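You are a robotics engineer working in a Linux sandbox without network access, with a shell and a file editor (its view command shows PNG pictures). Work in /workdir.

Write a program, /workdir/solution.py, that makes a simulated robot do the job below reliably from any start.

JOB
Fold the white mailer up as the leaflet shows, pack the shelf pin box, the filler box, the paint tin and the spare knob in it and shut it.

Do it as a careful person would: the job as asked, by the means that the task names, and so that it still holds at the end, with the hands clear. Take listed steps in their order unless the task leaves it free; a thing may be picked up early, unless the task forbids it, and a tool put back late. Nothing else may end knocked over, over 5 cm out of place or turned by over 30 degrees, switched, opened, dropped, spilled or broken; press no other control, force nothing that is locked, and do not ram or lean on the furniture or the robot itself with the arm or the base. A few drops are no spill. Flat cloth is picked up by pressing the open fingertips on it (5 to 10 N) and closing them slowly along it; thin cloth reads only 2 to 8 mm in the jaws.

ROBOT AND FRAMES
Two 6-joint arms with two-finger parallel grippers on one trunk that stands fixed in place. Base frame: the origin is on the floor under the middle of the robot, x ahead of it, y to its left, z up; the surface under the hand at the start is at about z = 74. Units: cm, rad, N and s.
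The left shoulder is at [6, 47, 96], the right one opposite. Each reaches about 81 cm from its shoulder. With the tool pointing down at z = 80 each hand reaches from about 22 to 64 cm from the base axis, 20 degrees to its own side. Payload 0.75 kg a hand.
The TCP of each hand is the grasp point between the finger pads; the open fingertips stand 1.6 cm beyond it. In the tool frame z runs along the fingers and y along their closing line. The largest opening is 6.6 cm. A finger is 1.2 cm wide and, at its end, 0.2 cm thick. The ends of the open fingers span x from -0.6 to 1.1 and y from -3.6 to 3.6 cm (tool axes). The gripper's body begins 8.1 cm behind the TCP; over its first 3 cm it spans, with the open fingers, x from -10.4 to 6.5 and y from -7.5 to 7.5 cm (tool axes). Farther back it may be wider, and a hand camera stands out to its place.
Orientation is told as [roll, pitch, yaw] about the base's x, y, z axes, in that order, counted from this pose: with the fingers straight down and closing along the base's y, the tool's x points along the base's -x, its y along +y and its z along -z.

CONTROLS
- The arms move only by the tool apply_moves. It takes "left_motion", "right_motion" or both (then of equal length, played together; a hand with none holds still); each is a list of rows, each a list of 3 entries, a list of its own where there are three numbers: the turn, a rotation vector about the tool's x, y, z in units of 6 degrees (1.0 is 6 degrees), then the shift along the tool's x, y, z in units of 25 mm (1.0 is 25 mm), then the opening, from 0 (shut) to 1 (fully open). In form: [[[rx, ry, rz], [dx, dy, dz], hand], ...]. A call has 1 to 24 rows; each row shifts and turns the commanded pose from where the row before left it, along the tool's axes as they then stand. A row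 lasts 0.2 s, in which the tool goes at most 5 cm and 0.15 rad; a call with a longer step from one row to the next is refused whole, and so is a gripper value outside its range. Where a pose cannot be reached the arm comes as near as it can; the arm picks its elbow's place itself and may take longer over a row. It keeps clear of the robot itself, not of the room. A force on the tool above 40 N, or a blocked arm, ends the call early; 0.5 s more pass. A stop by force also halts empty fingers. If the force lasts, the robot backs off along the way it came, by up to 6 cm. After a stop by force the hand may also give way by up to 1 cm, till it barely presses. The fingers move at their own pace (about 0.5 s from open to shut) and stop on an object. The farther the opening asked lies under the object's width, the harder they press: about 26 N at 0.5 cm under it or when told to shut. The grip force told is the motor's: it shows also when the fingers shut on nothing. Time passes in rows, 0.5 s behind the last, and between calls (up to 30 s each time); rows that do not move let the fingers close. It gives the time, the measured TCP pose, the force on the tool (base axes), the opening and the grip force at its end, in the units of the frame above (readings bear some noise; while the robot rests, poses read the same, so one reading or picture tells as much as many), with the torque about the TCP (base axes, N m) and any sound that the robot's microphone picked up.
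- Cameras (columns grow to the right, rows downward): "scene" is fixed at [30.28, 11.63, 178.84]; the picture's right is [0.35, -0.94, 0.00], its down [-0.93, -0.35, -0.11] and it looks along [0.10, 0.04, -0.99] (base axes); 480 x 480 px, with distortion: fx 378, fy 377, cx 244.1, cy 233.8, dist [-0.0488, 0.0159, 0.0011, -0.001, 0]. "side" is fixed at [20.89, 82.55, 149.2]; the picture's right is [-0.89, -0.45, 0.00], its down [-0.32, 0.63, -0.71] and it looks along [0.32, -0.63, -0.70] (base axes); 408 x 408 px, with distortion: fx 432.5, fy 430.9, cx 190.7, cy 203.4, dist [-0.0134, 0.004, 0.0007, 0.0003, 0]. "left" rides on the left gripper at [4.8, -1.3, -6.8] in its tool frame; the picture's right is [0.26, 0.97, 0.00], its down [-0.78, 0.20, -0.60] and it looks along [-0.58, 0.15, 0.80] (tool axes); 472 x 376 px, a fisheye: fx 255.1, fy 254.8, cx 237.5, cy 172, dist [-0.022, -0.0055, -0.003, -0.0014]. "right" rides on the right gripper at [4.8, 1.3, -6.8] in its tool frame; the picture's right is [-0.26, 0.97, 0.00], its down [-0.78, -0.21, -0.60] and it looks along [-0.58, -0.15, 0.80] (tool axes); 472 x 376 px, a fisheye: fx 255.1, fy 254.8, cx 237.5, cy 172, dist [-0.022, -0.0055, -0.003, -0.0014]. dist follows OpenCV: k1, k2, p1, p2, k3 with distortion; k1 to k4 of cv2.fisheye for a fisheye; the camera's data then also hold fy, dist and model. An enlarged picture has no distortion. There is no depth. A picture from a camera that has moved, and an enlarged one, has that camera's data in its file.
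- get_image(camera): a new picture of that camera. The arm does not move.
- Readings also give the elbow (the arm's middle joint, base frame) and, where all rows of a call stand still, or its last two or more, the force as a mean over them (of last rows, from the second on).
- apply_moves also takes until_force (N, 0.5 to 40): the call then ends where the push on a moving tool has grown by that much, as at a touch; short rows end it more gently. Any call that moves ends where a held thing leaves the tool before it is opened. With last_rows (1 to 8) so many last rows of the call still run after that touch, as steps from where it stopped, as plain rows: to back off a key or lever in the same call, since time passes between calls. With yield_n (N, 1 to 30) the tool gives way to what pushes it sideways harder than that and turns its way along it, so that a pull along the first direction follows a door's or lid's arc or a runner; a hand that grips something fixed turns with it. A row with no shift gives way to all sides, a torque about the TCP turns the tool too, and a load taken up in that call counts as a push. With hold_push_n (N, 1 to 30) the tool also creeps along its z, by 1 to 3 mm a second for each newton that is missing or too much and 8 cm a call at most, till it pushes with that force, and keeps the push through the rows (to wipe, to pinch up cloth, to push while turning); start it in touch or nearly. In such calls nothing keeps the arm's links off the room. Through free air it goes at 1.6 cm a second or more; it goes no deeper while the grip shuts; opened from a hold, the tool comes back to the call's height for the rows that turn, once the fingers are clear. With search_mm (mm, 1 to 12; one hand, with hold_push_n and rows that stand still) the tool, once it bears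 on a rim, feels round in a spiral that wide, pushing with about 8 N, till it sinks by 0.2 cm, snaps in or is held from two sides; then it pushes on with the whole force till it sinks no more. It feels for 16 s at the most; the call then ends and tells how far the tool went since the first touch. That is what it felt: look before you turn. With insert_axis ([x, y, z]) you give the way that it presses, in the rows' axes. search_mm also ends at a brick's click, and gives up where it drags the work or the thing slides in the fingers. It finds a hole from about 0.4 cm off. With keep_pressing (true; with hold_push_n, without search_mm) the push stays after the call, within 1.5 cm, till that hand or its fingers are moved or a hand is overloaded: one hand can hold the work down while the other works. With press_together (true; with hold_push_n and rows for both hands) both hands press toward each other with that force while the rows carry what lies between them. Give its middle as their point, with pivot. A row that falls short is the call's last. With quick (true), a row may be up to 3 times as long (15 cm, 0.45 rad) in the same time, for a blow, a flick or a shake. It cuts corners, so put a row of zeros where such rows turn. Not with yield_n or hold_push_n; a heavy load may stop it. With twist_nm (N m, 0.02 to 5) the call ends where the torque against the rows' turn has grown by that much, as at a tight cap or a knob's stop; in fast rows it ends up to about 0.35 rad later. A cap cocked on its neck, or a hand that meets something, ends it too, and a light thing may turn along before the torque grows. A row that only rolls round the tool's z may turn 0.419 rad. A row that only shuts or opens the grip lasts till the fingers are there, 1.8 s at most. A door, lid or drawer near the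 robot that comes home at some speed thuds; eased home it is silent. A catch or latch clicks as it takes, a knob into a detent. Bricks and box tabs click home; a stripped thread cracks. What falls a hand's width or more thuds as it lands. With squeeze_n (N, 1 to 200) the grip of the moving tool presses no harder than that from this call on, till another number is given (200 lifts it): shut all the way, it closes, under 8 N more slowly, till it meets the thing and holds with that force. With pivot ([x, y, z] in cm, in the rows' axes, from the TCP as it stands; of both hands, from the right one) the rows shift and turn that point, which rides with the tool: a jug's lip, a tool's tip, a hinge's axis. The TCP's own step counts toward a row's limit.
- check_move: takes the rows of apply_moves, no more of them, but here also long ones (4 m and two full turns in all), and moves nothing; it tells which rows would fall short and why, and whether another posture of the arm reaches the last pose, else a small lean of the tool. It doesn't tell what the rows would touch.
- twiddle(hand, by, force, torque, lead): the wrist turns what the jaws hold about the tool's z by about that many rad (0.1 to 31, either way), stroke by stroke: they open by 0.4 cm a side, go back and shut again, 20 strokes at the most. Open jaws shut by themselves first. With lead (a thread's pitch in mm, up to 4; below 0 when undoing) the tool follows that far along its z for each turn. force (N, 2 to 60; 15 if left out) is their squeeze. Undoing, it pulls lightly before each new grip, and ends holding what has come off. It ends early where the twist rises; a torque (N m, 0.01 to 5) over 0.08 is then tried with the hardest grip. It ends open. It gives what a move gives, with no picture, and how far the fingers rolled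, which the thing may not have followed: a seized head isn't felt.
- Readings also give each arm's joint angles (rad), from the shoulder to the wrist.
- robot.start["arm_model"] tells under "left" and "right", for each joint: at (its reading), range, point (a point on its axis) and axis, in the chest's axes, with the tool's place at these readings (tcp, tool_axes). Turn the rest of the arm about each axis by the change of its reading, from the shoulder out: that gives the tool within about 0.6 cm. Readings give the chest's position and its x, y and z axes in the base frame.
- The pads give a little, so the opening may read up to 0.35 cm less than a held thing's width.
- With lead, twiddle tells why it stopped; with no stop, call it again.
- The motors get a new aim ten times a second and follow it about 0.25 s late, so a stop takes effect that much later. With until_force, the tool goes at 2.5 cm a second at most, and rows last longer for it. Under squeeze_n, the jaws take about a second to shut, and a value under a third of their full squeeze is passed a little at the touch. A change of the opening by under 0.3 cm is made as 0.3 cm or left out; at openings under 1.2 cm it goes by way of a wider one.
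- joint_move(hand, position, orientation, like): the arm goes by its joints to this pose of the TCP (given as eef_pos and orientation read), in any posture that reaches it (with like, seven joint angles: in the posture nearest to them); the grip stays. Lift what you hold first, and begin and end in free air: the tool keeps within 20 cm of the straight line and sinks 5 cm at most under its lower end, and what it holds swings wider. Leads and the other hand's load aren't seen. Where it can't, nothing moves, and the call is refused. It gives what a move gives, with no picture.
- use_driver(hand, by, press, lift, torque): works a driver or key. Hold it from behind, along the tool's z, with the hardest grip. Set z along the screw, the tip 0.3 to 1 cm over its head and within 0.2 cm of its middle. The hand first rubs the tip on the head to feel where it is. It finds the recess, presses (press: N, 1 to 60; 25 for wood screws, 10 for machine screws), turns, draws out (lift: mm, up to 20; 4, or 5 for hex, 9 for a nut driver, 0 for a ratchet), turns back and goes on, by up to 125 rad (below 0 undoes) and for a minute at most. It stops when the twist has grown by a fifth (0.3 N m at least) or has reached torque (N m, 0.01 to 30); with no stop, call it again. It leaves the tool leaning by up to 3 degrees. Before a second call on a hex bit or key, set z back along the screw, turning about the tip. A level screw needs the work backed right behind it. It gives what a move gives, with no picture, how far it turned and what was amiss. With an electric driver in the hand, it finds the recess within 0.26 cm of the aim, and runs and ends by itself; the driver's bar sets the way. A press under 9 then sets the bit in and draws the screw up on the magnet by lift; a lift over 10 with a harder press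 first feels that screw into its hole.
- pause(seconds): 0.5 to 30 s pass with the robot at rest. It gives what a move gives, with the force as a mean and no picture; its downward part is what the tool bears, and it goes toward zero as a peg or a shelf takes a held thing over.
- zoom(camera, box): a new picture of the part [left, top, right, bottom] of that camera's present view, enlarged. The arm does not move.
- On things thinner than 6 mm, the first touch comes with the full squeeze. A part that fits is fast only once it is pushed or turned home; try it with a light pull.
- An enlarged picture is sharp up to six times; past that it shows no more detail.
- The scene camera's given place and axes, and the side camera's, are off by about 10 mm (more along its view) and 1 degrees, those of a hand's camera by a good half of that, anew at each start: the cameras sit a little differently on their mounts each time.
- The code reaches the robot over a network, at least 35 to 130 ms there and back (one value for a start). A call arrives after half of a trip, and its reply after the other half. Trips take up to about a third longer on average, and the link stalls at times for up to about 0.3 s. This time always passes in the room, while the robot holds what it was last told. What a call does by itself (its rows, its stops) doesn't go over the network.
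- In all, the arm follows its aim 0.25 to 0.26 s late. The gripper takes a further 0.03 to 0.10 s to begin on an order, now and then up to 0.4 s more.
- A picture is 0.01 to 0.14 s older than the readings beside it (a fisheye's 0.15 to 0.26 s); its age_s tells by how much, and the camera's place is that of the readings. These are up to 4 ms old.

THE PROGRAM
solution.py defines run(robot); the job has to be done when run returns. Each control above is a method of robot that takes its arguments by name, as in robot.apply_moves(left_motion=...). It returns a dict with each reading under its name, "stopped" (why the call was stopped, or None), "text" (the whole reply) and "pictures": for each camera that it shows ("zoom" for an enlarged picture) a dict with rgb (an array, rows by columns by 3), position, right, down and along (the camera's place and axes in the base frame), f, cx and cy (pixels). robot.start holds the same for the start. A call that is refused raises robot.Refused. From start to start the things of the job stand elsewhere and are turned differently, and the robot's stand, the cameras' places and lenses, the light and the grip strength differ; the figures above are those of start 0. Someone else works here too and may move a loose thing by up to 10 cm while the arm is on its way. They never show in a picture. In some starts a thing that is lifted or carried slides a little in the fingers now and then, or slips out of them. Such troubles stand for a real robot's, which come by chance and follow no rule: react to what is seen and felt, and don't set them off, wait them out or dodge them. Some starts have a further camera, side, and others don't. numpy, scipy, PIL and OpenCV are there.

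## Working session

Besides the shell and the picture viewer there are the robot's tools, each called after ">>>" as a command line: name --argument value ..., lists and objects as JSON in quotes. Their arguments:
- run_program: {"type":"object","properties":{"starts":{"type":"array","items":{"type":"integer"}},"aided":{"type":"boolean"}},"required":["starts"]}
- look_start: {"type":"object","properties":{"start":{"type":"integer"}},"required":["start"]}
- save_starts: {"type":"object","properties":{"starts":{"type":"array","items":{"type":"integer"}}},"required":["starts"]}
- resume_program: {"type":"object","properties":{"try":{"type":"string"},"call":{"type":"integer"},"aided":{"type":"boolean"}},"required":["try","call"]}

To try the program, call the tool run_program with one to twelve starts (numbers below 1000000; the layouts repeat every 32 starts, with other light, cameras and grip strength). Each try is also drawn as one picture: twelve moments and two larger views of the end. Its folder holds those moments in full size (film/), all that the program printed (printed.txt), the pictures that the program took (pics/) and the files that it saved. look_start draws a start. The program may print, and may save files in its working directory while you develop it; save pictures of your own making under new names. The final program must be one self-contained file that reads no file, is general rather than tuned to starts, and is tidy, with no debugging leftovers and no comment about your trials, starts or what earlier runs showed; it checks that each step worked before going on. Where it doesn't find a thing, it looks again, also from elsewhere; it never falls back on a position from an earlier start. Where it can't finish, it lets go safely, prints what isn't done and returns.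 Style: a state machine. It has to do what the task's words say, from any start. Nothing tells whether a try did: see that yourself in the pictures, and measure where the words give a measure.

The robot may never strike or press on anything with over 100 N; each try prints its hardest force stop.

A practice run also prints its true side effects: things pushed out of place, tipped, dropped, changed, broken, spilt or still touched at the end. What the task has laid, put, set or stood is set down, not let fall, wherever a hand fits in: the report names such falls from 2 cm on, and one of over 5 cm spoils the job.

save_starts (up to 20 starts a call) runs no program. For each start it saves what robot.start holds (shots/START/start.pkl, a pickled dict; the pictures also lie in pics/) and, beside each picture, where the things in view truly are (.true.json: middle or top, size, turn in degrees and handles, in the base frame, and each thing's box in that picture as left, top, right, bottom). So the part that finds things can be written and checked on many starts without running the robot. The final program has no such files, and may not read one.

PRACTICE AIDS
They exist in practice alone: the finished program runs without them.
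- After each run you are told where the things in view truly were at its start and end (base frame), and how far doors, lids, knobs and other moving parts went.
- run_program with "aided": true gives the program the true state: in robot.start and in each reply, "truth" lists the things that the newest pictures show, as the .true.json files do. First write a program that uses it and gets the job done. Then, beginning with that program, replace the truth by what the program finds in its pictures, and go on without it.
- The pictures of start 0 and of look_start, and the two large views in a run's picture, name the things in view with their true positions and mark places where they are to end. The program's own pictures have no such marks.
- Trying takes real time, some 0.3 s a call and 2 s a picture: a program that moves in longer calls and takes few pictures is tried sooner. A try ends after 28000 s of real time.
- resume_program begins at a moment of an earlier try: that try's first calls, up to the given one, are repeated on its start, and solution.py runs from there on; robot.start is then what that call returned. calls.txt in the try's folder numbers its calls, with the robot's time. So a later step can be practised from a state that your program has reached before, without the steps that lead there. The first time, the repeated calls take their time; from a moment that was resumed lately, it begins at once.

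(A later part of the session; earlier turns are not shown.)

```bash
cd /workdir && cat src/60_hands.py src/70_fold.py
```

```text
# ---------------------------------------------------------------- hands at work on the mailer

RIDGE_GAP = 4.2    # of the fingers that hold the mailer by a closed side
PARKED = {'left': np.array([0, -.3, 1.9, 0, 1.3, 0]), 'right': np.array([.2, -.3, 1.9, 0, 1.3, 0])}


def pinch_stroke(angles, name, grip, path, gap, back=4., **details):
    """Comes in along the fingers, pinches a panel and takes it through a list of folds."""
    shapes = [{**angles, **step} for step in path]
    poses = [placed(shape)[INDEX[name]] @ grip for shape in shapes]
    around = side_names(name[-1]) if angles.get('inner ' + name[-1], 0) > 78 else []
    return Stroke([poses[0] @ shift(z=-back), poses[0]] + poses, [gap, gap] + [2 * HALF] * len(poses),
                  [angles, angles] + shapes, (name, PANELS[name].parent, *around), name=name, **details)


def bearing(name, point, shape, R):
    """The pose, turned as R, in which the shut fingers just bear on a panel's underside near a point of the flat blank."""
    move, panel = placed(shape)[INDEX[name]], PANELS[name]
    normal, shifts = -move[:3, 2], np.arange(0, 4, .07)
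    near = np.stack(np.meshgrid(*[np.arange(-4, 4.1, .25)] * 2), -1).reshape(-1, 2) + point
    near = (apply(move, np.insert(near[within(panel.outline, near)], 2, 0, 1)) - apply(move, [(*point, 0)])) @ R
    blocked = finger_distance(near - shifts[:, None, None] * (normal @ R), 0).min(-1) < .05
    tip = apply(move, [(*point, 0)])[0] + normal * shifts[blocked].max(initial=0)
    return pose(R, tip)


def push_stroke(name, point, shapes, turns, release, touch=(), **details):
    """The shut fingers bear on a panel through the shapes, and go back with it as far as the shape numbered release."""
    poses = [bearing(name, p, shape, R) for p, shape, R in zip(np.broadcast_to(point, (len(shapes), 2)), shapes, turns)]
    order = [*range(len(poses)), *range(len(poses) - 2, release - 1, -1)]
    first, last = (shift(*placed(shapes[k])[INDEX[name], :3, 2] * -.9) @ poses[k] for k in (0, release))
    return Stroke([first @ shift(z=-4), first, *(poses[k] for k in order), last @ shift(z=-5)], 0,
                  [shapes[k] for k in (0, 0, *order, release)], (name, *touch), name=name, peak=2 + len(poses), **details)


def leaning(lean, azimuth, roll):
    """A hand's turn, in degrees: its wrist leans toward the azimuth, and without a roll the depth camera is uppermost."""
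    return spin(2, azimuth * DEG) @ spin(1, lean * DEG) @ spin(0, np.pi) @ spin(2, roll * DEG)


def turning(first, last, roll, sx, shares):
    """Turns on the way from one (lean, azimuth) to another, mirrored for the side with sx = -1."""
    return [leaning(lean, 90 - sx * (90 - azimuth), sx * roll)
            for lean, azimuth in first + np.subtract(last, first) * shares[:, None]]


def ear_tops(angles, n):
    """The frame between the top corners of a side's ears, and how far apart these are."""
    moves = placed(angles)
    front, back = (apply(moves[INDEX[wall + ' ear ' + n]], [(SIGN[n] * 11.05, y, HALF)])[0] for wall, y in (('front', -10.86), ('back', 10.86)))
    _, y, z = back - front
    return pose(spin(0, np.arctan2(z, y)), (front + back) / 2), np.hypot(y, z)


def slanted(sx, sy, degrees):
    return sx * np.sin(degrees * DEG), sy * np.cos(degrees * DEG)


def both_ways(grip):
    return grip, grip @ FLIP


def through(names, corners, step=6.):
    """Folds in small steps along a list of angle tuples."""
    corners = np.array(corners, float).reshape(-1, len(names))
    rows = [corners[0]]
    for a, b in zip(corners, corners[1:]):
        rows += list(np.linspace(a, b, int(abs(b - a).max() / step) + 2)[1:])
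    return [dict(zip(names, row)) for row in rows]


class Hands:
    """Looking, reaching, pinching and dragging."""

    def __init__(self, robot):
        self.robot = robot
        self.arms = {side: Arm(robot, side) for side in SHOULDER}
        self.left, self.right = self.arms['left'], self.arms['right']
        self.box = Tracker(self.arms)
        self.room = None
        self.holding = False
        self.rng = np.random.default_rng(0)
        self.setbacks = 0          # troubles since a step last went through
        self.sure = False          # the mailer has just been found unmoved, after a close look that did not show it
        self.under_way = {}        # the folds that the present stroke is making
        self.skew = np.zeros(3)    # what the scene camera's places are off by

    def other(self, arm):
        return self.right if arm is self.left else self.left

    def obstacles(self, arm):
        return np.vstack([apply(self.box.frame, card(self.box.angles)), self.room.points, self.other(arm).outline()])

    def travel(self, arm, T, gap=None, wrist=None):
        """Takes the hand through free air to a pose in the base frame."""
        gap = arm.grip if gap is None else gap
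        way = route(arm.side, arm.aim + arm.offset, arm.aim_for(T, wrist) + arm.offset, max(gap, arm.gap), self.obstacles(arm),
                    4.5 if arm.gripping else 2, self.rng)
        if way is None:
            raise Trouble('no free way for the %s hand' % arm.side)
        for q in way:
            arm.cross(q - arm.offset, gap)
        if np.linalg.norm(gap_between(forward(arm.side, arm.links()), forward(arm.side, arm.aim))[:3]) > 3:
            arm.resync()
            raise Trouble('the %s hand did not arrive' % arm.side)
        arm.learn_lag()

    def trace(self, arm, poses, gaps=None, **options):
        arm.trace(self.box.frame @ np.array(poses), gaps, **options)

    def look(self, arm):
        if not self.box.look(arm) and not self.sure:
            raise Unseen('the mailer is not where it was expected')

    def vantages(self, arm, target, nearest, farthest):
        """Free poses from which the hand's camera looks down on a point, and the effort of going to each."""
        rng = self.rng
        turns = leaning(*rng.uniform([0, -180, -180], [65, 180, 180], (2000, 3)).T)
        sights = apply(arm.mount, SIGHT * rng.uniform(nearest, farthest, (len(turns), 1)))
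        poses = pose(turns, target - np.einsum('nij,nj->ni', turns, sights))
        q = inverse(arm.side, poses)
        effort = np.linalg.norm((q - arm.aim) * [4, 4, 3, 1, 1.5, .7], axis=1)
        usable = np.flatnonzero((joint_room(q) > .05) & ((poses @ arm.mount)[:, 2, :3] @ SIGHT < -.55))
        usable = usable[np.argsort(effort[usable] + rng.uniform(0, 3, len(usable)))[:150]]
        usable = usable[free_distance(arm.side, q[usable], OPEN, self.obstacles(arm)) > 3 + 2 * arm.gripping][:50]
        return poses[usable], effort[usable]

    def viewpoints(self, arm):
        """Such poses for the mailer, the most telling first."""
        box, points = self.box, card(self.box.angles)
        weights = np.maximum([box.doubt.get(NAMES[i], 0) for i in CARD_OWNER], .5) ** 2
        poses, effort = self.vantages(arm, apply(box.frame, [np.average(points, 0, weights) / 2 + points.mean(0) / 2])[0], 21, 30)
        clear = clear_of_fingers(arm.sample, arm.mount)
        left = np.array([Sight(arm.sample, clear, *box.prior(arm, inv(box.frame) @ T)).promise() for T in poses]).reshape(-1, 25)
        return poses[np.argsort(np.log(np.hypot(left[:, 9:], 1.2 * DEG)).sum(1) + .4 * np.log(left[:, 6:9]).sum(1) + .15 * effort)]

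    def overview(self, arm, names=(), within=2.5):
        """Looks at the mailer from well chosen places until it is found and these creases' angles are known."""
        failed = []
        for _ in range(4):
            T = next((T for T in self.viewpoints(arm) if all(np.linalg.norm((T - F)[:3, 0]) > .6 for F in failed)), None)
            if T is not None:
                self.travel(arm, T, 0 if arm.gripping else OPEN, 1)
                if not self.box.look(arm, wide=self.box.slide[0] > 2):
                    failed.append(T)
                elif all(self.box.doubt[name] < within for name in names):
                    return
        if len(failed) == 4 or self.box.slide.any():
            raise Trouble('the mailer is not where it was expected')

    def check(self, arm, folds, doubt, cm=.7, degrees=3):
        """After a stroke: measures the folds that it should have made, and the mailer's place."""
        box = self.box
        box.disturb(cm, degrees)
        box.expect({name: angle for name, angle in box.angles.items() if angle > 5 and box.doubt[name] < 3}, 3)
        for name, angle in folds.items():
            box.expect({name: angle}, doubt if box.rival else max(doubt, abs(angle - box.angles[name]) / 3))
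        self.under_way = {}
        self.overview(arm, set(folds) - box.locked)

    def park(self, arm):
        self.travel(arm, forward(arm.side, PARKED[arm.side]), OPEN, 1)

    def make_room(self, arm):
        other = self.other(arm)
        if abs(other.aim - PARKED[other.side]).max() > .2:
            self.park(other)

    def survey(self, near, radius, yaws):
        """Finds the mailer and maps the table, first with the scene camera and then with the left hand's."""
        box, picture = self.box, self.robot.get_image(camera='scene')['pictures']['scene']
        view = TopView(picture, shift(*self.skew) @ camera_pose(picture))
        spot, score = view.find(view.white, faces(box.angles), near, radius, yaws)
        if score < .3:
            raise Trouble('the mailer is not in sight')
        self.room = Room(view, spot, box.angles)
        box.disturb(3, 4, spot)
        self.park(self.right)
        self.overview(self.left)
        self.skew[:2] += box.spot[:2] - spot[:2]
        self.room = Room(TopView(picture, shift(*self.skew) @ camera_pose(picture)), box.spot, box.angles)

    # choosing where the mailer has to lie for a stroke

    def hold_margins(self, holds, frames):
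        poses = frames[..., None, :, :] @ holds
        margins = reach_margin('right', poses[..., None, :, :], 1)
        return poses, np.minimum(margins, (poses[..., 0, 3] - self.room.front - 4) / 10)

    def margin(self, arm, stroke, frames):
        poses = frames[..., None, :, :] @ stroke.poses[stroke.keys]
        margin = reach_margin(arm.side, poses, stroke.wrist)
        if hasattr(stroke, 'rests'):
            margin = np.minimum(margin, (apply(frames, stroke.rests)[..., 0].min(-1) - self.room.front - 1) / 10)
        if stroke.holds is not None:
            margin = np.minimum(margin, self.hold_margins(stroke.holds, frames)[1].max(-1))
        return margin

    def keeps_from(self, arm, stroke, frame, points):
        q = inverse(arm.side, frame @ stroke.poses[stroke.keys], stroke.wrist)
        local = apply(inv(forward(arm.side, q)), points)
        return min(body_distance(arm.side, local).min(), finger_distance(local, OPEN).min(),
                   arm_distance(arm.side, q, points).min())

    def best_hold(self, stroke, frame, spare):
        """The right hand's best pose for holding the mailer during a stroke of the left; None if there is none."""
        poses, margins = self.hold_margins(stroke.holds, frame)
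        firm = ~CARRIED[INDEX['outer ' + 'LR'[int(stroke.holds[0, 0, 3] > 0)]], CARD_OWNER]
        swept = np.vstack([card(stroke.shapes[k])[firm] for k in stroke.keys[::2]])
        things = np.vstack([self.room.points, apply(frame, swept[swept[:, 2] > 1])])
        for i in np.argsort(-np.minimum(margins, .1 if stroke.holds[0, 2, 3] > 3 else .3), kind='stable'):
            near, outline = apply(inv(poses[i]), things), arm_outline('right', inverse('right', poses[i]), OPEN)
            if (margins[i] > spare / 20 and body_distance('right', near).min() > .5 + spare / 2
                    and (stroke.holds[i, 2, 3] > 3 or finger_distance(near, OPEN).min() > .8 + spare / 2)
                    and self.keeps_from(self.left, stroke, frame, outline) > 2 + spare):
                return stroke.holds[i]
        return None

    def is_free(self, arm, stroke, frame, spare=0.):
        q = inverse(arm.side, frame @ stroke.poses[stroke.keys], stroke.wrist)
        return (self.keeps_from(arm, stroke, frame, self.room.points) > 1.5 + spare
                and all(arm_distance(arm.side, q[i], apply(frame, card(stroke.shapes[k]))) > 1 + spare
                        for i, k in enumerate(stroke.keys))
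                and (stroke.holds is None or self.best_hold(stroke, frame, spare) is not None))

    def possible(self, strokes, frame, least, spare=0.):
        """The strokes that the left arm can make with the mailer in this frame, the best first."""
        arm = self.left
        margins = [self.margin(arm, stroke, frame) for stroke in strokes]
        order = np.argsort([self.rng.uniform(0, .15 * self.setbacks) - min(m, .4) - .15 * (stroke.wrist == arm.wrist)
                            for m, stroke in zip(margins, strokes)])
        return (strokes[i] for i in order if margins[i] > least and self.is_free(arm, strokes[i], frame, spare))

    def fitting(self, strokes):
        strokes = [stroke for stroke in strokes if stroke.clearance('left') > .1]
        if not strokes:
            raise Trouble('the hand does not fit in')
        return strokes + [stroke.other_wrist() for stroke in strokes]

    def worth(self, strokes, worth):
        """Lowers each spot's worth to how well the left arm could make one of the strokes there."""
        worth = worth.copy()
        if strokes[0].holds is not None:
            good = worth > .1
            worth[good] = np.minimum(worth[good], self.hold_margins(strokes[0].holds, SPOT_FRAMES[good])[1].max(-1))
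        good = worth > .1
        frames, best = SPOT_FRAMES[good], np.full(good.sum(), -1.)
        for stroke in strokes:
            hopeful = np.flatnonzero(best < worth[good])
            for T in stroke.poses[[len(stroke.poses) * 2 // 3, 0]]:
                hopeful = hopeful[reach_margin('left', frames[hopeful, None] @ T, stroke.wrist) > np.maximum(best[hopeful], .1)]
            best[hopeful] = np.maximum(best[hopeful], self.margin(self.left, stroke, frames[hopeful]))
        worth[good] = np.minimum(worth[good], best)
        return worth

    def free_spots(self):
        return np.where(self.room.margin(self.box.angles, SPOT_FRAMES) > 0, .35, -1)

    def choose(self, strokes, later=tuple):
        """The best of the strokes; first the mailer is dragged round, if need be, to where the later ones also suit."""
        strokes = self.fitting(strokes)
        for least in (.08, .02, .02, 0):
            for stroke in self.possible(strokes, self.box.frame, least):
                return stroke
            worth = self.worth(strokes, self.free_spots())
            penalty = np.where(worth > .1, 60 * (.35 - worth), np.inf)
            for group in later():
                then = self.worth(self.fitting(group), worth)
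                penalty += np.where(then > .1, 50 * (.35 - then), 35)
            self.bring(penalty, lambda cell: any(self.possible(strokes, SPOT_FRAMES[cell], .1, .7)))
        raise Trouble('no place is found for the mailer')

    def handles(self, angles, least=-.05):
< truncated lines 276-373 >
...ist(goal.values())], 2.5)
        frames, widths = map(np.array, zip(*[ear_tops({**box.angles, **step}, n) for step in steps]))
        self.trace(arm, frames @ inv(frames[0]) @ inv(box.frame) @ arm.aimed_pose(), arm.grip + widths - widths[0])
        box.disturb(.3, 1.5)
        box.expect(goal, 6)

    def release(self):
        arm = self.right
        if self.holding:
            arm.push, self.holding = 0., False
            arm.line(shift(z=5) @ arm.aimed_pose())
            self.box.disturb(.5, 2)
            self.box.expect({wall: 81 for wall in ('front', 'back') if self.box.angles[wall] > 84}, 6)
            self.park(arm)

    def reach(self, arm, stroke):
        """Goes to where a stroke begins and takes a close look there."""
        if self.holding and (stroke.holds is None or self.keeps_from(arm, stroke, self.box.frame, self.right.outline()) < 1.5):
            self.release()
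        if not self.holding:
            self.make_room(arm)
        self.travel(arm, self.box.frame @ stroke.poses[0], stroke.gaps[0], stroke.wrist)
        if stroke.holds is not None and not self.holding:
            self.hold(stroke)
        self.box.disturb(.3, 1)
        self.look(arm)
        self.under_way = stroke.rest

    def pinch(self, arm, stroke):
        self.reach(arm, stroke)
        self.trace(arm, stroke.poses[:2], speed=1.3)
        arm.jaws(0, 26, 6)
        self.box.disturb(.5, 3)
        if not .08 < arm.gap < 1.3:
            raise Trouble('the card is not between the fingers')
        arm.gripping = True

    def let_go(self, arm, gap, back=4.):
        arm.push, arm.leaning, arm.gripping = 0., False, False
        arm.jaws(gap)
        arm.line(arm.aimed_pose() @ shift(z=-back))

    def back_off(self, arm):
        """Lets go of whatever the hand has and draws it up."""
        arm.push, arm.leaning, arm.gripping = 0., False, False
        arm.command, arm.aim = arm.reading, arm.links()
        for step in (lambda: arm.jaws(min(OPEN, arm.gap + 2.5)), arm.resync,
                     lambda: arm.line(shift(z=2) @ arm.aimed_pose() @ shift(z=-5))):
            try:
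                step()
            except (Trouble, self.robot.Refused) as trouble:
                print('While backing off:', trouble)


# ---------------------------------------------------------------- folding

class Folder(Hands):

    def pry_strokes(self, angles, ears):
        """One fingertip presses behind a crease while the other lifts the ear's edge off the table."""
        strokes, leans = [], (0, 0, 10, 20, 30, 40)
        for name in ears:
            panel = PANELS[name]
            heel = np.array([7.44 * panel.out[0], 7.8 * np.sign(panel.crease[1]), 2 * HALF + .07])
            flat = about(heel, -2.8 * DEG * panel.axis) @ aimed(heel + panel.out * OPEN / 2, -EZ, panel.out)
            shapes = [{**angles, name: lean} for lean in leans]
            for T in both_ways(flat):
                poses = [shift(z=3 * (k == 0)) @ about(heel, panel.axis * lean * DEG) @ T for k, lean in enumerate(leans)]
                strokes.append(Stroke(poses, OPEN, shapes, (name, panel.parent), name=name, rests=[heel, heel + 7 * panel.out]))
        return strokes

    def best_pry(self, ears):
        """How to lift one of these ears or, while the mailer offers no grip, any ear that will give one."""
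        angles = self.box.angles
        if self.handles(angles):
            return self.choose(self.pry_strokes(angles, [ear for ear in ears if angles[ear] > 3] or ears))
        strokes = self.fitting(self.pry_strokes(angles, [ear for ear in EARS if max(angles[ear], angles[PANELS[ear].parent]) < RAISED]))
        strokes = sorted(self.possible(strokes, self.box.frame, 0), key=lambda stroke: (angles[stroke.name] < 3, stroke.name not in ears))
        for least, stroke in itertools.product((.12, 0, -.5), strokes):
            if self.handles({**angles, stroke.name: RAISED + 2}, least):
                return stroke
        raise Trouble('no ear is within reach')

    def land(self, arm, T, out):
        """Sets the fingertips down with a firm push, again until they stand where they should."""
        for _ in range(3):
            self.trace(arm, [shift(z=1.2) @ T], push=0)
            self.trace(arm, [T], push=7, speed=.3)
            arm.follow([arm.aim], push=np.clip(arm.push + .6 * (20 - arm.force[2]), 0, 12))
            servo = wrap(arm.links() - arm.aim)
            self.look(arm)
            miss = gap_between(T, self.box.hand(arm))
            print('    miss out %.2f along %.2f z %.2f tilt %.1f F %s push %.0f' % (miss[:3] @ out, miss[:3] @ np.cross(out, EZ), miss[2], miss[3:] @ np.cross(out, EZ) / DEG, arm.force.round(), arm.push))
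            if -.35 < miss[:3] @ out < .85 and np.linalg.norm(miss[:2]) < 1.1 and miss[2] < .17:
                return
            arm.bias += .3 * servo

    def pry(self, stroke):
        arm, panel, box = self.left, PANELS[stroke.name], self.box
        before = box.angles[stroke.name]
        self.reach(arm, stroke)
        self.land(arm, stroke.poses[1], panel.out)
        arm.leaning = True
        arm.jaws(2.6, 12, 5)
        T = arm.aimed_pose()
        heel = apply(T, [[0, -arm.gap / 2 * np.sign(stroke.poses[1, :3, 1] @ panel.out), 0]])[0]
        axis = box.frame[:3, :3] @ panel.axis
        arm.trace([shift(z=.15 * np.sin(a)) @ about(heel, axis * a) @ T for a in np.r_[2, np.linspace(6, 38, 7)] * DEG])
        arm.wait(2)
        self.note('lifted', snap=False)
        arm.push, arm.leaning = 0., False
        T = arm.aimed_pose()
        arm.trace([shift(z=z) @ T for z in (.5, 1, 1.5)] + [shift(z=3) @ T @ shift(z=-2)], [2.6, 2.6, OPEN, OPEN])
        box.disturb(1, 4)
        box.expect({stroke.name: max(before + 6, 12)}, 9)
        self.look(arm)

    def bend_strokes(self, angles, name, grips, names, there, back, rest, gap, **details):
        """Pinches a panel, takes creases through the angles there and eases them back to where they will rest."""
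        there, back = through(names, there), through(names, there[-1:] + back)
        return [pinch_stroke(angles, name, way, there + back, gap, peak=2 + len(there), rest=dict(zip(names, rest)), **details)
                for grip in grips for way in both_ways(grip)]

    def bend(self, stroke, push=6):
        arm = self.left
        self.pinch(arm, stroke)
        self.note('pinched', snap=False)
        self.trace(arm, stroke.poses[2:stroke.peak], 0, push=push)
        arm.wait(6)
        self.note('peak')
        self.trace(arm, stroke.poses[stroke.peak:], 0, push=push / 2)
        self.let_go(arm, stroke.gaps[0])
        self.check(arm, stroke.rest, 12, 1, 6)

    def wall_strokes(self, angles, wall, n, top=151):
        """Stands a wall up by its raised ear: first half way, then well past upright, with the ear flattened."""
        ear, sx, sy = wall + ' ear ' + n, SIGN[n], PANELS[wall].out[1]
        now, raised = angles[wall], angles[ear]
        if now < 30:
            grips = [on_panel(ear, (sx * 11.3, sy * 8.5), slanted(sx, sy, slant)) for slant in (60, 70)]
            return self.bend_strokes(angles, ear, grips, [wall, ear], [(now, 52), (now + 10, 54), (70, 54)], [(38, 40)], (41, 31), 5.8)
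        steep = wall == 'front' and angles['back'] < 30
        ways = [(10.2, 9.3, 0), (10.2, 9.3, 15), (10.8, 9.4, 30)] if steep else [(11.2, 9.4, 40), (11.8, 9.1, 40), (11.4, 9.3, 50)]
        there = [(max(now, 48), min(raised, 14)), (max(now, 65) + 5, 5), (max(now + 10, 92), 2), (126, 0), (top, -16)]
        grips = [on_panel(ear, (sx * x, sy * y), slanted(sx, sy, slant)) for x, y, slant in ways]
        return self.bend_strokes(angles, ear, grips, [wall, ear], there, [(126, 0), (88, 3)], (sprung_back(top - 4), 3), 5)

    def holds(self, angles, n):
        """How the right hand can hold the mailer at the end opposite to side n: by the closed side, the ears or the flap."""
        sx, far = -SIGN[n], 'outer ' + OPPOSITE[n]
        if far in self.box.locked:
            turns = [leaning(lean, 90 - 90 * sx + aside, 0) for aside in (0, -20 * sx) for lean in (70, 58)]
            return np.array([pose(R, (sx * 8.49, -2, 6.1) - R @ FLANK) for R in turns])
        if max(angles[far], angles['outer ' + n]) > 10:
            turns = [leaning(lean, 90 - 90 * sx, 0) for lean in (72, 66)]
            return np.array([pose(R, (sx * 8.49, 0, 6.1) - R @ FLANK) for R in turns])
        return np.array([pose(leaning(lean, 90 - 90 * sx + aside, 0), (sx * x, 0, 2 * HALF + .5 * np.sin(lean * DEG)))
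                         for x in (12.5, 18.5) for lean in (20, 33, 45) for aside in (0, -25, 25)])

    def ear_strokes(self, angles, wall, n):
        """Pushes an ear round, well past square."""
        ear, sx, sy = wall + ' ear ' + n, SIGN[n], PANELS[wall].out[1]
        now = angles[wall]
        path = through([ear, wall], [(angles[ear], now), (angles[ear] + 25, now + 4), (110, now + 2), (153, now - 2)], 9)
        shapes, turned = [{**angles, **step} for step in path], np.array([step[ear] for step in path])
        ways = ([((20, -90), (32, 10), 180), ((30, -50), (32, 10), -45), ((40, -50), (32, 10), 135)] if wall == 'front' else
                [((48, azimuth), (35, -65), roll) for azimuth in (-30, -15) for roll in (-45, 45)])
        return [push_stroke(ear, (sx * 12.2, sy * 7.3), shapes, turning(first, last, roll, sx, turned / 153),
                            max((turned < 80).sum() - 1, 0), rest={ear: 88, wall: now - 4}, holds=self.holds(angles, n))
                for first, last, roll in ways]

    def sweep(self, stroke):
        arm = self.left
        self.reach(arm, stroke)
        self.trace(arm, stroke.poses[:stroke.peak], 0, speed=1.5)
        arm.wait(5)
        self.note('peak')
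        self.trace(arm, stroke.poses[stroke.peak:], 0)
        self.check(arm, stroke.rest, 20)

    def tilt_strokes(self, angles, n):
        """Tips the mailer by its front wall onto a side's flap, which the table then creases."""
        sx, outer, strokes = SIGN[n], PANELS['outer ' + n], []
        tilts = np.r_[np.linspace(0, 50, 8), np.linspace(43, 0, 7)] * DEG
        for slant in (0, -20):
            for grip in both_ways(on_panel('front', (sx * 3, -8.8), slanted(sx, -1, slant))):
                stroke = pinch_stroke(angles, 'front', grip, [{'front': 91}] * len(tilts), 4, peak=10, rest={'outer ' + n: 23, 'front': 84})
                stroke.poses[2:] = np.array([about(outer.crease, -outer.axis * tilt) for tilt in tilts]) @ stroke.poses[2:]
                strokes.append(stroke)
        return strokes

    def side_turns(self, n, shapes):
        """For both ways round of the hand: where along the side it works, and its turns, upright at the end."""
        turned = [shape['outer ' + n] + shape['top ' + n] + shape['inner ' + n] for shape in shapes]
        return [(y, [spin(0, np.interp(now, (110, 160), (0, aslant)) * DEG)
                     @ leaning(np.interp(now, (105, 175), (38, 0)), 90 - 90 * SIGN[n], roll * SIGN[n]) for now in turned])
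                for roll, y, aslant in ((-90, -1.9, 0), (90, -3.2, 15))]

    def roll_strokes(self, angles, n):
        """The inner finger wipes the wall's top over the ears and takes the inner wall down; the outer one backs it."""
        sx, names = SIGN[n], side_names(n)
        angles = {**angles, 'front': 90, 'back': 89}
        start = [angles[name] for name in names]
        path = through(names + ['at'], [(*start, 19.5), (max(start[0], 55), start[1] + 4, start[2] + 4, 18.6), (90, start[1] + 8, start[2] + 8, 17.8),
                                        (90, 88, min(start[2] + 14, 72), 18), (90, 90, max(start[2], 55), 18.6), (90, 90, 74, 18.9)], 5)
        shapes, strokes = [{**angles, **step} for step in path], []
        for y, turns in self.side_turns(n, shapes):
            poses, gaps = [], []
            for shape, R in zip(shapes, turns):
                T, now = bearing(names[2], (sx * shape['at'], y), shape, R), sum(shape[name] for name in names)
                T[2, 3] = max(T[2, 3], .8)
                gaps.append(np.clip(np.interp(now, (150, 185, 225), (7.6, 11, 9.05)) - sx * T[0, 3], 0, OPEN))
                poses.append(T @ shift(y=gaps[-1] / 2 * np.sign(sx * R[0, 1])))
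            strokes.append(Stroke([shift(3.5 * sx, 0, 2) @ poses[0], shift(x=1.5 * sx) @ poses[0], *poses], [0, 0] + gaps, [angles] * 2 + shapes,
                                  names + ['front ear ' + n, 'back ear ' + n], name=names[2], holds=self.holds(angles, n),
                                  rest=dict(zip(names, (52, 45, 50)))))
        return strokes

    def roll(self, stroke):
        arm, box = self.left, self.box
        far = OPPOSITE[stroke.name[-1]]
        self.release()
        self.travel(arm, box.frame @ shift(stroke.poses[-1, 0, 3] * .7, -1, 13) @ stroke.poses[-1], OPEN, stroke.wrist)
        self.look(arm)
        self.hold(stroke)
        for _ in range(5):
            self.look(arm)
            if box.angles['outer ' + far] > 80 or box.angles['front'] > 86 and 85.5 < box.angles['back'] < 89.5:
                break
            self.draw_walls(far, {'front': 90.5, 'back': 87.5})
        else:
            raise Trouble('the walls do not stand upright')
        self.travel(arm, box.frame @ stroke.poses[0], 0, stroke.wrist)
        self.under_way, arm.clicks = stroke.rest, 0
        for part in np.array_split(np.arange(len(stroke.poses)), 3):
            self.trace(arm, stroke.poses[part], stroke.gaps[part], speed=.7)
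            self.note('roll ' + '/'.join('%.0f' % stroke.shapes[part[-1]][k] for k in stroke.touch[:3]))
        self.click(stroke)

    def click(self, stroke):
        """Squeezes the inner wall's foot against the outer wall, so that its tabs slide over the slots, and pushes them in."""
        arm, box, n = self.left, self.box, stroke.name[-1]
        sx = SIGN[n]
        R = spin(1, -3 * sx * DEG) @ stroke.poses[-1, :3, :3]
        y = stroke.poses[-1, 1, 3]
        for height in (1, .6, .3):
            self.trace(arm, [pose(R, (sx * 7.5, y, height))], 3.4, push=0, speed=.4)
            self.note('low', snap=False)
            self.trace(arm, [pose(R, (sx * 8.5, y, height + .1))], .9, speed=.15, squeeze_n=40)
            arm.jaws(0, 40, 6)
            self.note('squeezed')
            if not arm.clicks:
                arm.jaws(0, 7, 4)
                self.trace(arm, [pose(R, (sx * 8.5, y, height - .4))], push=12, speed=.1)
                self.note('pushed', snap=False)
            if arm.clicks:
                break
        self.let_go(arm, 3, 7)
        self.release()
        box.rival = {**stroke.rest, 'front': box.angles['front'], 'back': box.angles['back']}
        box.expect({'front': 89.5, 'back': 89.5, 'top ' + n: 83}, 6)
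        self.check(arm, {'outer ' + n: 90, 'inner ' + n: 97}, 8)
        if box.angles['outer ' + n] > 80 and (arm.clicks or box.angles['top ' + n] + box.angles['inner ' + n] > 172):
            box.lock(dict.fromkeys(['front', 'back', *stroke.touch], 89.7))
```

```bash
cd /workdir && cat src/80_job.py; cat dev/hook.py; cat dev/b.sh; cat dev/e7.py; cat dev/e6.py
```

```text
# ---------------------------------------------------------------- the job

class GiveUp(Exception):
    """A part of the job has been tried often enough."""


class Job(Closer):
    """The state machine. A state makes one stroke at a time, and names the next state once its part is seen to be done."""

    PARTS = {'prepare': 'getting ready', 'find': 'finding the mailer', 'stand_walls': 'standing the front and back walls up',
             'turn_ears': 'turning the ears in', 'close_sides': 'closing the sides', 'pack_things': 'packing the things',
             'fold_wings': "folding the lid's wings", 'fold_tuck': 'folding the tuck flap', 'shut_lid': 'shutting the lid'}

    def __init__(self, robot):
        super().__init__(robot)
        self.state, self.upset = 'prepare', None
        self.tries = collections.Counter()
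        self.folded = set()

    def attempt(self, what, most):
        self.tries[what] += 1
        if self.tries[what] > most:
            raise GiveUp('too many tries (%s)' % what)

    def unfolded(self, names, least, most_tries):
        """The first of these creases that has not yet been seen at the least angle; late tries are judged more mildly."""
        for name in names:
            if self.box.angles[name] > least - 6 * (self.tries[name] >= most_tries - 1):
                self.folded.add(name)
            if name not in self.folded:
                self.attempt(name, most_tries)
                return name
        return None

    def sides(self):
        """The mailer's sides, that toward the left arm first."""
        return 'RL' if np.sin(self.box.spot[2]) > 0 else 'LR'

    # the states

    def prepare(self):
        for arm in self.arms.values():
            arm.calibrate()
        return 'find'

    def find(self):
        self.survey(np.array([46, 28]), 32 + 10 * self.setbacks, np.arange(-180, 180, 5) * DEG)
        return 'stand_walls'

    def stand_walls(self):
        angles, wall = self.box.angles, self.unfolded(['front', 'back'], 73, 13)
        if wall is None:
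            return 'turn_ears'
        ears = [wall + ' ear ' + n for n in SIGN]
        ear = max(ears, key=angles.get)
        strokes = self.wall_strokes(angles, wall, ear[-1])
        if angles[wall] > 30:
            self.bend(self.choose(strokes))
        elif angles[ear] > RAISED and (self.handles(angles) or any(self.possible(self.fitting(strokes), self.box.frame, .08))):
            self.bend(self.choose(strokes, lambda: [self.wall_strokes({**angles, wall: 38, ear: 31}, wall, ear[-1])]))
        else:
            self.pry(self.best_pry(ears))
        return 'stand_walls'

    def turn_ears(self):
        angles = self.box.angles
        ear = self.unfolded([wall + ' ear ' + n for n in self.sides() for wall in ('back', 'front')], 73, 5)
        if ear is None:
            return 'close_sides'
        n = ear[-1]

        def later():
            groups = [self.ear_strokes({**angles, ear: 88}, 'front', n)] if ear.startswith('back') else []
            if 'front ear ' + OPPOSITE[n] in self.folded:
                groups += [self.tilt_strokes({**angles, **dict.fromkeys(EARS, 88)}, side) for side in SIGN]
            return groups
        self.sweep(self.choose(self.ear_strokes(angles, PANELS[ear].parent, n), later))
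        return 'turn_ears'

    def close_sides(self):
        angles = self.box.angles
        n = next((n for n in self.sides() if 'outer ' + n not in self.box.locked), None)
        if n is None:
            return 'pack_things'
        sprung = {name for name in self.folded if ' ear ' in name and angles[name] < 55}
        if sprung and not self.box.locked:
            self.folded -= sprung
            return 'turn_ears'
        flat = self.unfolded(['outer ' + n, 'outer ' + OPPOSITE[n]], 12, 5)
        if flat:
            self.bend(self.choose(self.tilt_strokes(angles, flat[-1]), lambda: [self.tilt_strokes(angles, OPPOSITE[flat[-1]])]), 0)
        else:
            self.attempt('side ' + n, 5)
            self.roll(self.choose(self.roll_strokes(angles, n)))
        return 'close_sides'

    def pack_things(self):
        item = next((item for item in self.items if not item.packed), None)
        if item is None:
            return 'fold_wings'
        self.attempt(item.name, 16)
        self.pack(item)
        return 'pack_things'

    def fold_wings(self):
        angles, wing = self.box.angles, self.unfolded(['wing ' + n for n in self.sides()], 88, 5)
        if wing is None:
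            return 'fold_tuck'
        ready = {**angles, wing: 95}
        last = 'wing ' + OPPOSITE[wing[-1]] in self.folded
        self.sweep(self.choose(self.wing_strokes(angles, wing[-1], 161 if angles[wing] < 70 else 170),
                               lambda: [self.tuck_strokes(ready), self.shut_strokes({**ready, 'tuck': 60})] if last else []))
        return 'fold_wings'

    def fold_tuck(self):
        angles = self.box.angles
        if not self.unfolded(['tuck'], 42, 5):
            return 'shut_lid'
        self.bend(self.choose(self.tuck_strokes(angles), lambda: [self.shut_strokes({**angles, 'tuck': 60})]), 4)
        return 'fold_tuck'

    def shut_lid(self):
        if not self.unfolded(['lid'], 86, 6):
            return None
        self.shut(self.choose(self.shut_strokes(self.box.angles)))
        return 'shut_lid'

    # trouble

    def let_all_go(self):
        if self.carried:
            self.put_back()
        self.holding = False
        for arm in self.arms.values():
            if arm.reading[2, 3] < TABLE + 16 or arm.gripping:
                self.back_off(arm)

    def recover(self):
        """Frees the hands and finds the mailer and its folds anew, if need be with the scene camera."""
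        box, was = self.box, self.box.spot.copy()
        self.let_all_go()
        if self.room is None or self.setbacks > 2:
            for arm in self.arms.values():
                self.park(arm)
        if self.room is not None:
            self.make_room(self.left)
            try:
                self.check(self.left, {name: (box.angles[name] + angle) / 2 for name, angle in self.under_way.items()}, 18, 3, 10)
            except Trouble:
                self.park(self.left)
                self.survey(box.spot, 22, box.spot[2] + np.arange(-60, 61, 5) * DEG * min(self.setbacks, 3))
        self.sure = isinstance(self.upset, Unseen) and np.linalg.norm((box.spot - was) * [1, 1, 15]) < 1.2
        self.upset = None

    def step(self):
        try:
            if self.upset:
                self.recover()
            self.state = getattr(self, self.state)()
            self.setbacks, self.sure = 0, False
        except (Trouble, ValueError, self.robot.Refused) as trouble:
            print('Trouble while %s: %s' % (self.PARTS[self.state], trouble))
            self.upset, self.setbacks = trouble, self.setbacks + 1
            self.attempt(self.PARTS[self.state], 9)

    def run(self):
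        try:
            while self.state:
                self.step()
            print('The mailer is folded, packed and shut.')
        except GiveUp as why:
            parts = list(self.PARTS)
            print('Giving up after %s. Not done: %s.' % (why, '; '.join(self.PARTS[part] for part in parts[parts.index(self.state):])))
        for last_step in [self.let_all_go] * bool(self.state) + [lambda: self.make_room(self.right), lambda: self.make_room(self.left)]:
            try:
                last_step()
            except (Trouble, self.robot.Refused) as trouble:
                print('While drawing the hands back:', trouble)


def run(robot):
    Job(robot).run()


# ======== dev hook
import pickle, os
np.set_printoptions(precision=2,suppress=True,linewidth=200)
TN={'front':'front wall','back':'back wall','lid':'lid','tuck':'tuck flap'}
for s_,w_ in(('L','left'),('R','right')):
    TN.update({'front ear '+s_:w_+' front ear','back ear '+s_:w_+' back ear','wing '+s_:w_+' lid wing','outer '+s_:w_+' outer wall','top '+s_:w_+' wall top','inner '+s_:w_+' inner wall'})
SN={k:''.join(w[0] for w in k.split()) if ' ' in k else k[0].upper() for k in TN}
_print=print; LOG=open('log.txt','w')
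BASE_=globals().get('BASE',0)
def print(*a,**k): _print(*a,**k,file=LOG,flush=True)
OPT=dict(truth=False,looks=False,snap=True,say=True)
class Spy:
    def __init__(s,r):
        s.r=r; s.start=r.start; s.Refused=r.Refused; s.truth={}; s.fresh=set(); s.t=0; s.n=0; s.fake=getattr(r,'fake',0) is True; s.take(r.start)
        if 'left_eef_pos' not in s.start: s.start=s.pause(seconds=.5)
    def take(s,r):
        s.t=r.get('time',s.t)
        if 'right_torque' in r: s.last=r
        if r.get('truth'): s.fresh={t['name'] for t in r['truth']}
        for t in r.get('truth',[]): s.truth[t['name']]=t
        for w in r.get('text','').splitlines() if 'left_torque' in r and not s.fake else ():
            if w.strip() and not re.match(r'time:|left_|right_|chest|heard|.*joints allow|stops so far|.*\.png',w): print('  TEXT',s.n,w[:260])
        if OPT.get('calls') and 'left_torque' in r: print('  call',s.n,r['time'],r['left_joint angles'],r['left_wrist_force'])
        for w in re.findall(r'(?im)^.*(?:sound|click|heard|thud).*$',r.get('text','')): print('  SOUND',s.n,w[:150])
        return r
    def __getattr__(s,k):
        def f(**a): s.n+=1; return s.take(getattr(s.r,k)(**a))
        return f
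    def angles(s): return {k:s.truth['white mailer '+v]['now'] for k,v in TN.items() if 'white mailer '+v in s.truth}
    def spot(s): t=s.truth['white mailer']; return np.array([*t['centre'][:2],t['yaw']*DEG])
    def say(s):
        if 'white mailer' not in s.truth: return ''
        t=s.truth['white mailer']
        return 'TRUE %s %.0f%s '%(t['centre'],t['yaw'],' tilt %d'%t['tilt'] if t['tilt'] else '')+' '.join('%s=%.0f%s'%(SN[k],v,'' if 'white mailer '+TN[k] in s.fresh else '?') for k,v in s.angles().items() if abs(v)>1.5 and not(JOB and k in JOB[0].box.locked and 78<v<102))
IMS=[]
def keep(im,tag=''):
    im=cv2.resize(np.ascontiguousarray(im[...,::-1]),(300,int(300*im.shape[0]/im.shape[1])),interpolation=cv2.INTER_AREA); im=np.vstack([im,np.zeros((300-im.shape[0],300,3),np.uint8)])
    cv2.putText(im,'%d %s'%(len(IMS),tag),(3,14),0,.5,(0,0,255),1); IMS.append(im); k=(len(IMS)-1)//16; L=IMS[16*k:]
    cv2.imwrite('m%s.png'%(k or ''),np.vstack([np.hstack((L+[L[0]*0]*3)[i:i+4]) for i in range(0,len(L),4)]))
def drawn(P,f):
    im=P['rgb'].copy()
    for u,g in zip(f['pixels'],f['good']) if f else (): cv2.circle(im,tuple(int(v+.5) for v in u),1,(0,200,0) if g>.2 else (255,0,0),-1)
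    return im
_fit,_look=Tracker.fit,Tracker.look
def fit_(s,arm,P):
    s.was=s.frame; a,f=_fit(s,arm,P); s.last=(P,f); s.args=dict(picture=P,camera=a.camera,pivot=a.pivot,angles=dict(a.angles),spread=a.spread); return a,f
DUMP=open('looks.pkl','wb')
def look_(s,arm,wide=False):
    r=arm.robot
    if r.fake: s.slide=np.zeros(3); s.rival={}; s.doubt=dict.fromkeys(s.doubt,1); s.angles={k:(r.r.pried if v==12 else v) for k,v in s.angles.items()}; return True
    ok=_look(s,arm,wide); P,f=s.last
    T={k:v for k,v in r.angles().items() if 'white mailer '+TN[k] in r.fresh}
    if OPT['looks'] or not ok or any(abs(s.angles[k]-v)>8 and s.doubt[k]<3 and k not in s.locked for k,v in T.items()): keep(drawn(P,f),'look %d'%r.n)
    if OPT['say'] or not ok: print('  look%d%s %s %.2f/%d est %s %.0f'%(r.n,arm.side[0],'' if ok else 'FAIL',f['share'] if f else 0,f['good'].sum() if f else 0,s.x[:2].round(1),wrap(s.x[2])/DEG),' '.join('%s=%.0f~%.0f'%(SN[k],v,s.doubt[k]) for k,v in s.angles.items() if k not in s.locked and (abs(v-T.get(k,v))>3 if T else abs(v)>1.5)),r.say())
    rec=dict(s.args,truth=T,n=r.n,side=arm.side,frame=s.was,spot=r.spot() if 'white mailer' in r.fresh else None)
    pickle.dump(rec,DUMP); DUMP.flush(); save()
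    return ok
Tracker.fit,Tracker.look=fit_,look_
def rt(j,tag,side='right'):
    r=j.robot; a=j.arms[side]; a.read({**r.last,'text':''}); T=j.box.hand(a)
    print('  ',tag,side[0],'at',T[:3,3].round(2),'tilt %.1f'%(T[2,1]/DEG),'cmd',(wrap(a.q-inverse(side,a.command,a.wrist))/DEG).round(1),'F',a.force.round(),'M',j.box.frame[:3,:3].T@r.last[side+'_torque'])
def note(s,tag,cam='side',half=60,arm=None,at=(0,0,3),snap=True):
    r=s.robot; arm=arm or s.left
    if r.fake: return
    if OPT['snap'] and snap:
        P=r.start['pictures'].get(cam) if 'pictures' in r.start else None
        P=s.cams.get(cam) or s.cams['scene']; cam=cam if cam in s.cams else 'scene'
        u,v=np.clip(project(P,camera_pose(P),(arm.pose()[:3,3]*.6+apply(s.box.frame,[at])[0]*.4)[None])[0],half,P['rgb'].shape[0]-half)
        keep(r.zoom(camera=cam,box=[int(x) for x in(u-half,v-half,u+half,v+half)])['pictures']['zoom']['rgb'],tag)
    else: r.get_image(camera=arm.side)
    print('  %s@%d gap %.2f Fz %.0f'%(tag,r.n,arm.gap,arm.force[2]),r.say()); save()
Hands.note=note
_drag=Hands.drag
def drag_(s,handle,back,cell,start):
    print('drag by',handle.name,'to',SPOTS[cell]/[1,1,DEG]); _drag(s,handle,back,cell,start)
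Hands.drag=drag_
_spot=Packer.spot_items; NP=[0]
def spot_(s,arm,items,near):
    r=s.robot
    if r.fake:
        for it in items:
            if it.frame is None: t=r.truth[it.name]; it.frame=shift(z=.4)@on_table([*t['centre'][:2],t['yaw']*DEG])
        return items
    P=arm.picture(); arm.picture=lambda:P; out=_spot(s,arm,items,near); del arm.picture; im=P['rgb'].copy(); txt=''
    pickle.dump(dict(picture=P,camera=arm.pose()@arm.mount,mount=arm.mount,near=near,n=r.n,truth={k:r.truth[k] for k in r.fresh}),open('items.pkl','ab'))
    for it in items:
        t=r.truth.get(it.name)
        if it in out:
            cv2.polylines(im,[cv2.convexHull(project(P,arm.pose()@arm.mount,apply(it.frame,it.outline())).astype(np.int32))],True,(255,255,0),1)
            txt+=' | %s e%.2f %s%s'%(it.name.split()[-2],it.error,(it.frame[:3,3]-([*t['centre'][:2],t['foot_top_z'][0]] if t else 0)).round(1),' LYING'*(it.size!=it.sizes[0]))
        else: txt+=' | %s NONE'%it.name
    keep(im,'items %d'%r.n); print('  items%d%s'%(r.n,arm.side[0]),txt); save(); return out
Packer.spot_items=spot_
JOB=[]; SAVED=open('states.pkl','wb'); ROOMS=[]
def save():
    if not JOB or JOB[0].room is None: return
    j=JOB[0]; drop=lambda o,*k:{a:b for a,b in o.__dict__.items() if a not in k}
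    if j.room is not None and not(ROOMS and ROOMS[-1] is j.room): ROOMS.append(j.room); pickle.dump(('room',j.room.__dict__),SAVED)
    pickle.dump((j.robot.n,dict(j=drop(j,'robot','arms','left','right','box','room','cams','items','carried','upset'),items=[drop(i,'colours') for i in j.items],box=drop(j.box,'arms','last','args'),arms={k:drop(a,'robot','picture','sample') for k,a in j.arms.items()},
        cams={k:{**c,'rgb':np.zeros(c['rgb'].shape[:2]+(0,))} for k,c in j.cams.items()},truth=j.robot.truth)),SAVED); SAVED.flush()
def begin(robot,cls):
    r=Spy(robot)
    if r.fake: Item.fits=Knob.fits=lambda s,g:True
    j=cls(r); j.cams={}; JOB.append(j)
    if 'STATE' in globals():
        import zlib,base64; room,S=pickle.loads(zlib.decompress(base64.b64decode(STATE)))
        j.__dict__.update(S['j']); j.box.__dict__.update(S['box']); j.cams=S['cams']; r.truth=S['truth']; j.room=Room.__new__(Room); j.room.__dict__.update(room)
        for i,d in zip(j.items,S.get('items',[])): i.__dict__.update({k:v for k,v in d.items() if k!='slot'})
        for k,a in j.arms.items():
            a.__dict__.update(S['arms'][k]); a.sample=a.picture()
            if r.fake: r.r.p[k]=apply(a.command,[-TIP])[0]; r.r.R[k]=a.command[:3,:3]; r.r.st[k+'_joint angles']=list(np.insert(a.q,2,0))
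        print('restored',r.say()); return j
    j.cams={c:p for c,p in r.start['pictures'].items() if c in('side','scene')}
    return j
import time,traceback
_step=Job.step; LIMIT=dict(troubles=int(os.environ.get('TROUBLES',8)),stop=None)
def step_(s):
    print('STATE',s.state,'t=%.0f n=%d cpu=%.0f wall=%.0f'%(s.robot.t,s.robot.n,time.process_time(),time.time()-T0)); save()
    if s.state==LIMIT['stop']: raise SystemExit
    _step(s)
    if s.upset:
        print('   at',' < '.join('%s'%f.name for f in traceback.extract_tb(s.upset.__traceback__)[::-1][:7]),type(s.upset).__name__); s.note('trouble'); save(); LIMIT['troubles']-=1
        if LIMIT['troubles']<0: raise GiveUp('dev limit')
Job.step=step_; T0=time.time()
_reach=Hands.reach
def reach_(s,arm,stroke): print(' stroke',getattr(stroke,'name',''),{SN[k]:round(v) for k,v in stroke.rest.items()},'w%d m%.2f'%(stroke.wrist,s.margin(arm,stroke,s.box.frame))); _reach(s,arm,stroke)
Hands.reach=reach_
_survey=Hands.survey
def survey_(j,*a):
    r=j.robot
    if not r.fake: print(' survey'); return _survey(j,*a)
    if j.room is None:
        P=j.cams['scene']; v=TopView(P,camera_pose(P)); flat=dict.fromkeys(NAMES[1:],0.); t=r.r.home; sp=v.find(v.white,faces(flat),t,6,t[2]+np.arange(-5,6,5)*DEG)[0]
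        j.room=Room(TopView(P,shift(*(t-sp)[:2])@camera_pose(P)),t,flat); j.box.x[:3]=r.spot()
    j.park(j.right); j.overview(j.left)
Hands.survey=survey_
# usage: b.sh EXP START [lines]
cd /workdir; cat src/[1-8]*.py > tmp/core.py; cat tmp/core.py dev/hook.py dev/$1.py > solution.py; python dev/fake.py $2 2>&1 | tail -8; tail -${3:-12} tmp/log.txt
LIMIT['stop']='pack_things'; LIMIT['troubles']=5
def run(robot):
    j=begin(robot,Job)
    try: j.run()
    except SystemExit: pass
    j.note('end'); print('END t=%.0f cpu=%.0f wall=%.0f'%(j.robot.t,time.process_time(),time.time()-T0))
def run(robot):
    j=begin(robot,Job)
    try: j.run()
    except SystemExit: pass
    j.note('end'); print('END t=%.0f cpu=%.0f wall=%.0f'%(j.robot.t,time.process_time(),time.time()-T0))
```

```bash
cd /workdir && sed -n 274,378p src/60_hands.py
```

```text
    def handles(self, angles, least=-.05):
        """The best pinches by which the mailer can be dragged from where it lies; a wing is the last resort."""
        options = [('wing ' + n, (sx * 10, 17), slanted(sx, 1, slant), 0) for n, sx in SIGN.items() for slant in (80, 55)
                   if angles['back'] > 60 and angles['wing ' + n] < 10]
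        if angles['front'] > RAISED:
            options += [('front', (sx * x, -8.8), slanted(sx, -1, slant), max(angles['front'], 50))
                        for sx in (-1, 1) for x, slant in ((2.4, 0), (3.5, 35))]
        for wall, sy in (('front', -1), ('back', 1)):
            for n, sx in SIGN.items():
                ear = wall + ' ear ' + n
                if angles['front'] < 60 and max(angles[ear], angles[wall]) > RAISED:
                    options += [(ear, (sx * 11.3, sy * 8.5), slanted(sx, sy, slant), max(angles[ear], 52 * (angles[wall] < 30)))
                                for slant in (90, 60, 40)]
        options += [('front ear ' + n, (sx * 11.3, -8.8), slanted(-sx, -1, slant), 90)
                    for n, sx in SIGN.items() if angles['inner ' + n] > 78 for slant in (15, 40)]
        strokes = [pinch_stroke(angles, name, grip, [{name: angle}], 5.8 if angle > angles[name] + 10 else 4)
                   for name, tip, toward, angle in options for grip in both_ways(on_panel(name, tip, toward))]
        strokes = [stroke for stroke in strokes if stroke.clearance('left') > .8]
        strokes = list(self.possible(strokes + [stroke.other_wrist() for stroke in strokes], self.box.frame, least))
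        return ([stroke for stroke in strokes if 'wing' not in stroke.name] or strokes)[:5]

    def bring(self, penalty, allowed):
        """Drags the mailer to an allowed spot with a low penalty, or as near to one as a single grip allows."""
        arm, start = self.left, spot_cell(self.box.spot)
        stands = self.room.margin(self.box.angles, SPOT_FRAMES)
        price = 1 + 2 * np.clip(1.5 - stands, 0, 9) ** 2
        penalty = penalty + 2 * price
        plans = []
        for handle in self.handles(self.box.angles):
            usable = (self.margin(arm, handle, SPOT_FRAMES) > .03) & (stands > min(-.5, stands[start] - 1))
            held = inverse(arm.side, SPOT_FRAMES @ handle.poses[1], handle.wrist)
            plans.append((handle, *spread_from(start, np.where(usable, price, np.inf), held)))
        if not plans:
            raise Trouble('the mailer offers no grip')
        totals = np.array([total + penalty for _, total, _ in plans])
        for k in np.argsort(totals, axis=None)[:300]:
            i, *cell = np.unravel_index(k, totals.shape)
            if np.isfinite(totals.flat[k]) and allowed(tuple(cell)):
                return self.drag(plans[i][0], plans[i][2], tuple(cell), start)
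        goals = SPOTS[np.isfinite(penalty)]
        if not len(goals):
            raise Trouble('no place is found for the mailer')
        far = abs(wrap(SPOTS[0, 0, :, 2, None] - goals[:, 2])).min(1)
        totals = np.array([total + 200 * far + 2 * price for _, total, _ in plans])
        i, *cell = np.unravel_index(totals.argmin(), totals.shape)
        self.drag(plans[i][0], plans[i][2], tuple(cell), start)

    def drag(self, handle, back, cell, start):
        arm, spots = self.left, []
        while cell != start:
            spots.insert(0, SPOTS[cell])
            i, j, k = np.subtract(cell, back[cell])
            cell = (i, j, k % SPOTS.shape[2])
        if not spots:
            raise Trouble('the mailer cannot be brought into reach')
        self.pinch(arm, handle)
        spots = np.array([self.box.spot] + spots)
        spots[:, 2] = np.unwrap(spots[:, 2])
        for _ in range(2):
            spots[1:-1] = (spots[:-2] + 2 * spots[1:-1] + spots[2:]) / 4
        held = inv(self.box.frame) @ arm.aimed_pose()
        try:
            arm.trace(shift(z=self.box.x[3] + .1) @ on_table(spots[1:]) @ held, speed=2.2)
        finally:
            now = arm.pose() @ inv(held)
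            self.box.disturb(1, 3, [now[0, 3], now[1, 3], np.arctan2(now[1, 0], now[0, 0])])
        self.let_go(arm, handle.gaps[0])
        self.box.expect({handle.name: max(self.box.angles[handle.name], sprung_back(handle.shapes[-1][handle.name]))}, 4)
        self.look(arm)

    # holding and pinching

    def hold(self, stroke):
        """The right hand's open fingers press the mailer down by a flap, or with their sides by two ears or a closed side."""
        arm, holds = self.right, (self.best_hold(stroke, self.box.frame, spare) for spare in (.7, 0, -.7))
        T = next((T for T in holds if T is not None), None)
        if T is None:
            raise Trouble('the right hand finds no hold')
        n, high = 'LR'[int(T[0, 3] > 0)], T[2, 3] > 3
        views = self.box.frame @ ([pose(leaning(lean, 90 - 90 * SIGN[n] + aside, 0), (SIGN[n] * x, -1, 10))
                                   for x in (14, 17) for lean in (45, 54) for aside in (0, -20, 20)] if high else [shift(z=3.5) @ T])
        ease = np.minimum(reach_margin('right', views[:, None], 1), free_distance('right', inverse('right', views), OPEN, self.obstacles(arm)) / 20)
        self.travel(arm, views[np.minimum(ease, .1).argmax()], OPEN, 1)
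        self.box.look(arm)
        if high:
            closed = 'outer ' + n in self.box.locked
            if not closed:
                T = ear_tops(self.box.angles, n)[0] @ pose(T[:3, :3]) @ shift(*-FLANK)
            arm.jaws(RIDGE_GAP if closed else OPEN, rows=1)
            self.travel(arm, self.box.frame @ shift(z=2.2) @ T, wrist=1)
        self.holding = True
        self.trace(arm, [shift(z=1) @ T])
        self.trace(arm, [T], push=16 if high else 12, speed=.35)
        self.note('held', arm=arm)

    def draw_walls(self, n, goal):
        """The right hand's fingers, lying on side n's ears, close and sink so that the walls come to these angles."""
        arm, box = self.right, self.box
        steps = through(list(goal), [[box.angles[wall] for wall in goal], list(goal.values())], 2.5)
        frames, widths = map(np.array, zip(*[ear_tops({**box.angles, **step}, n) for step in steps]))
        self.trace(arm, frames @ inv(frames[0]) @ inv(box.frame) @ arm.aimed_pose(), arm.grip + widths - widths[0])
        box.disturb(.3, 1.5)
        box.expect(goal, 6)
```

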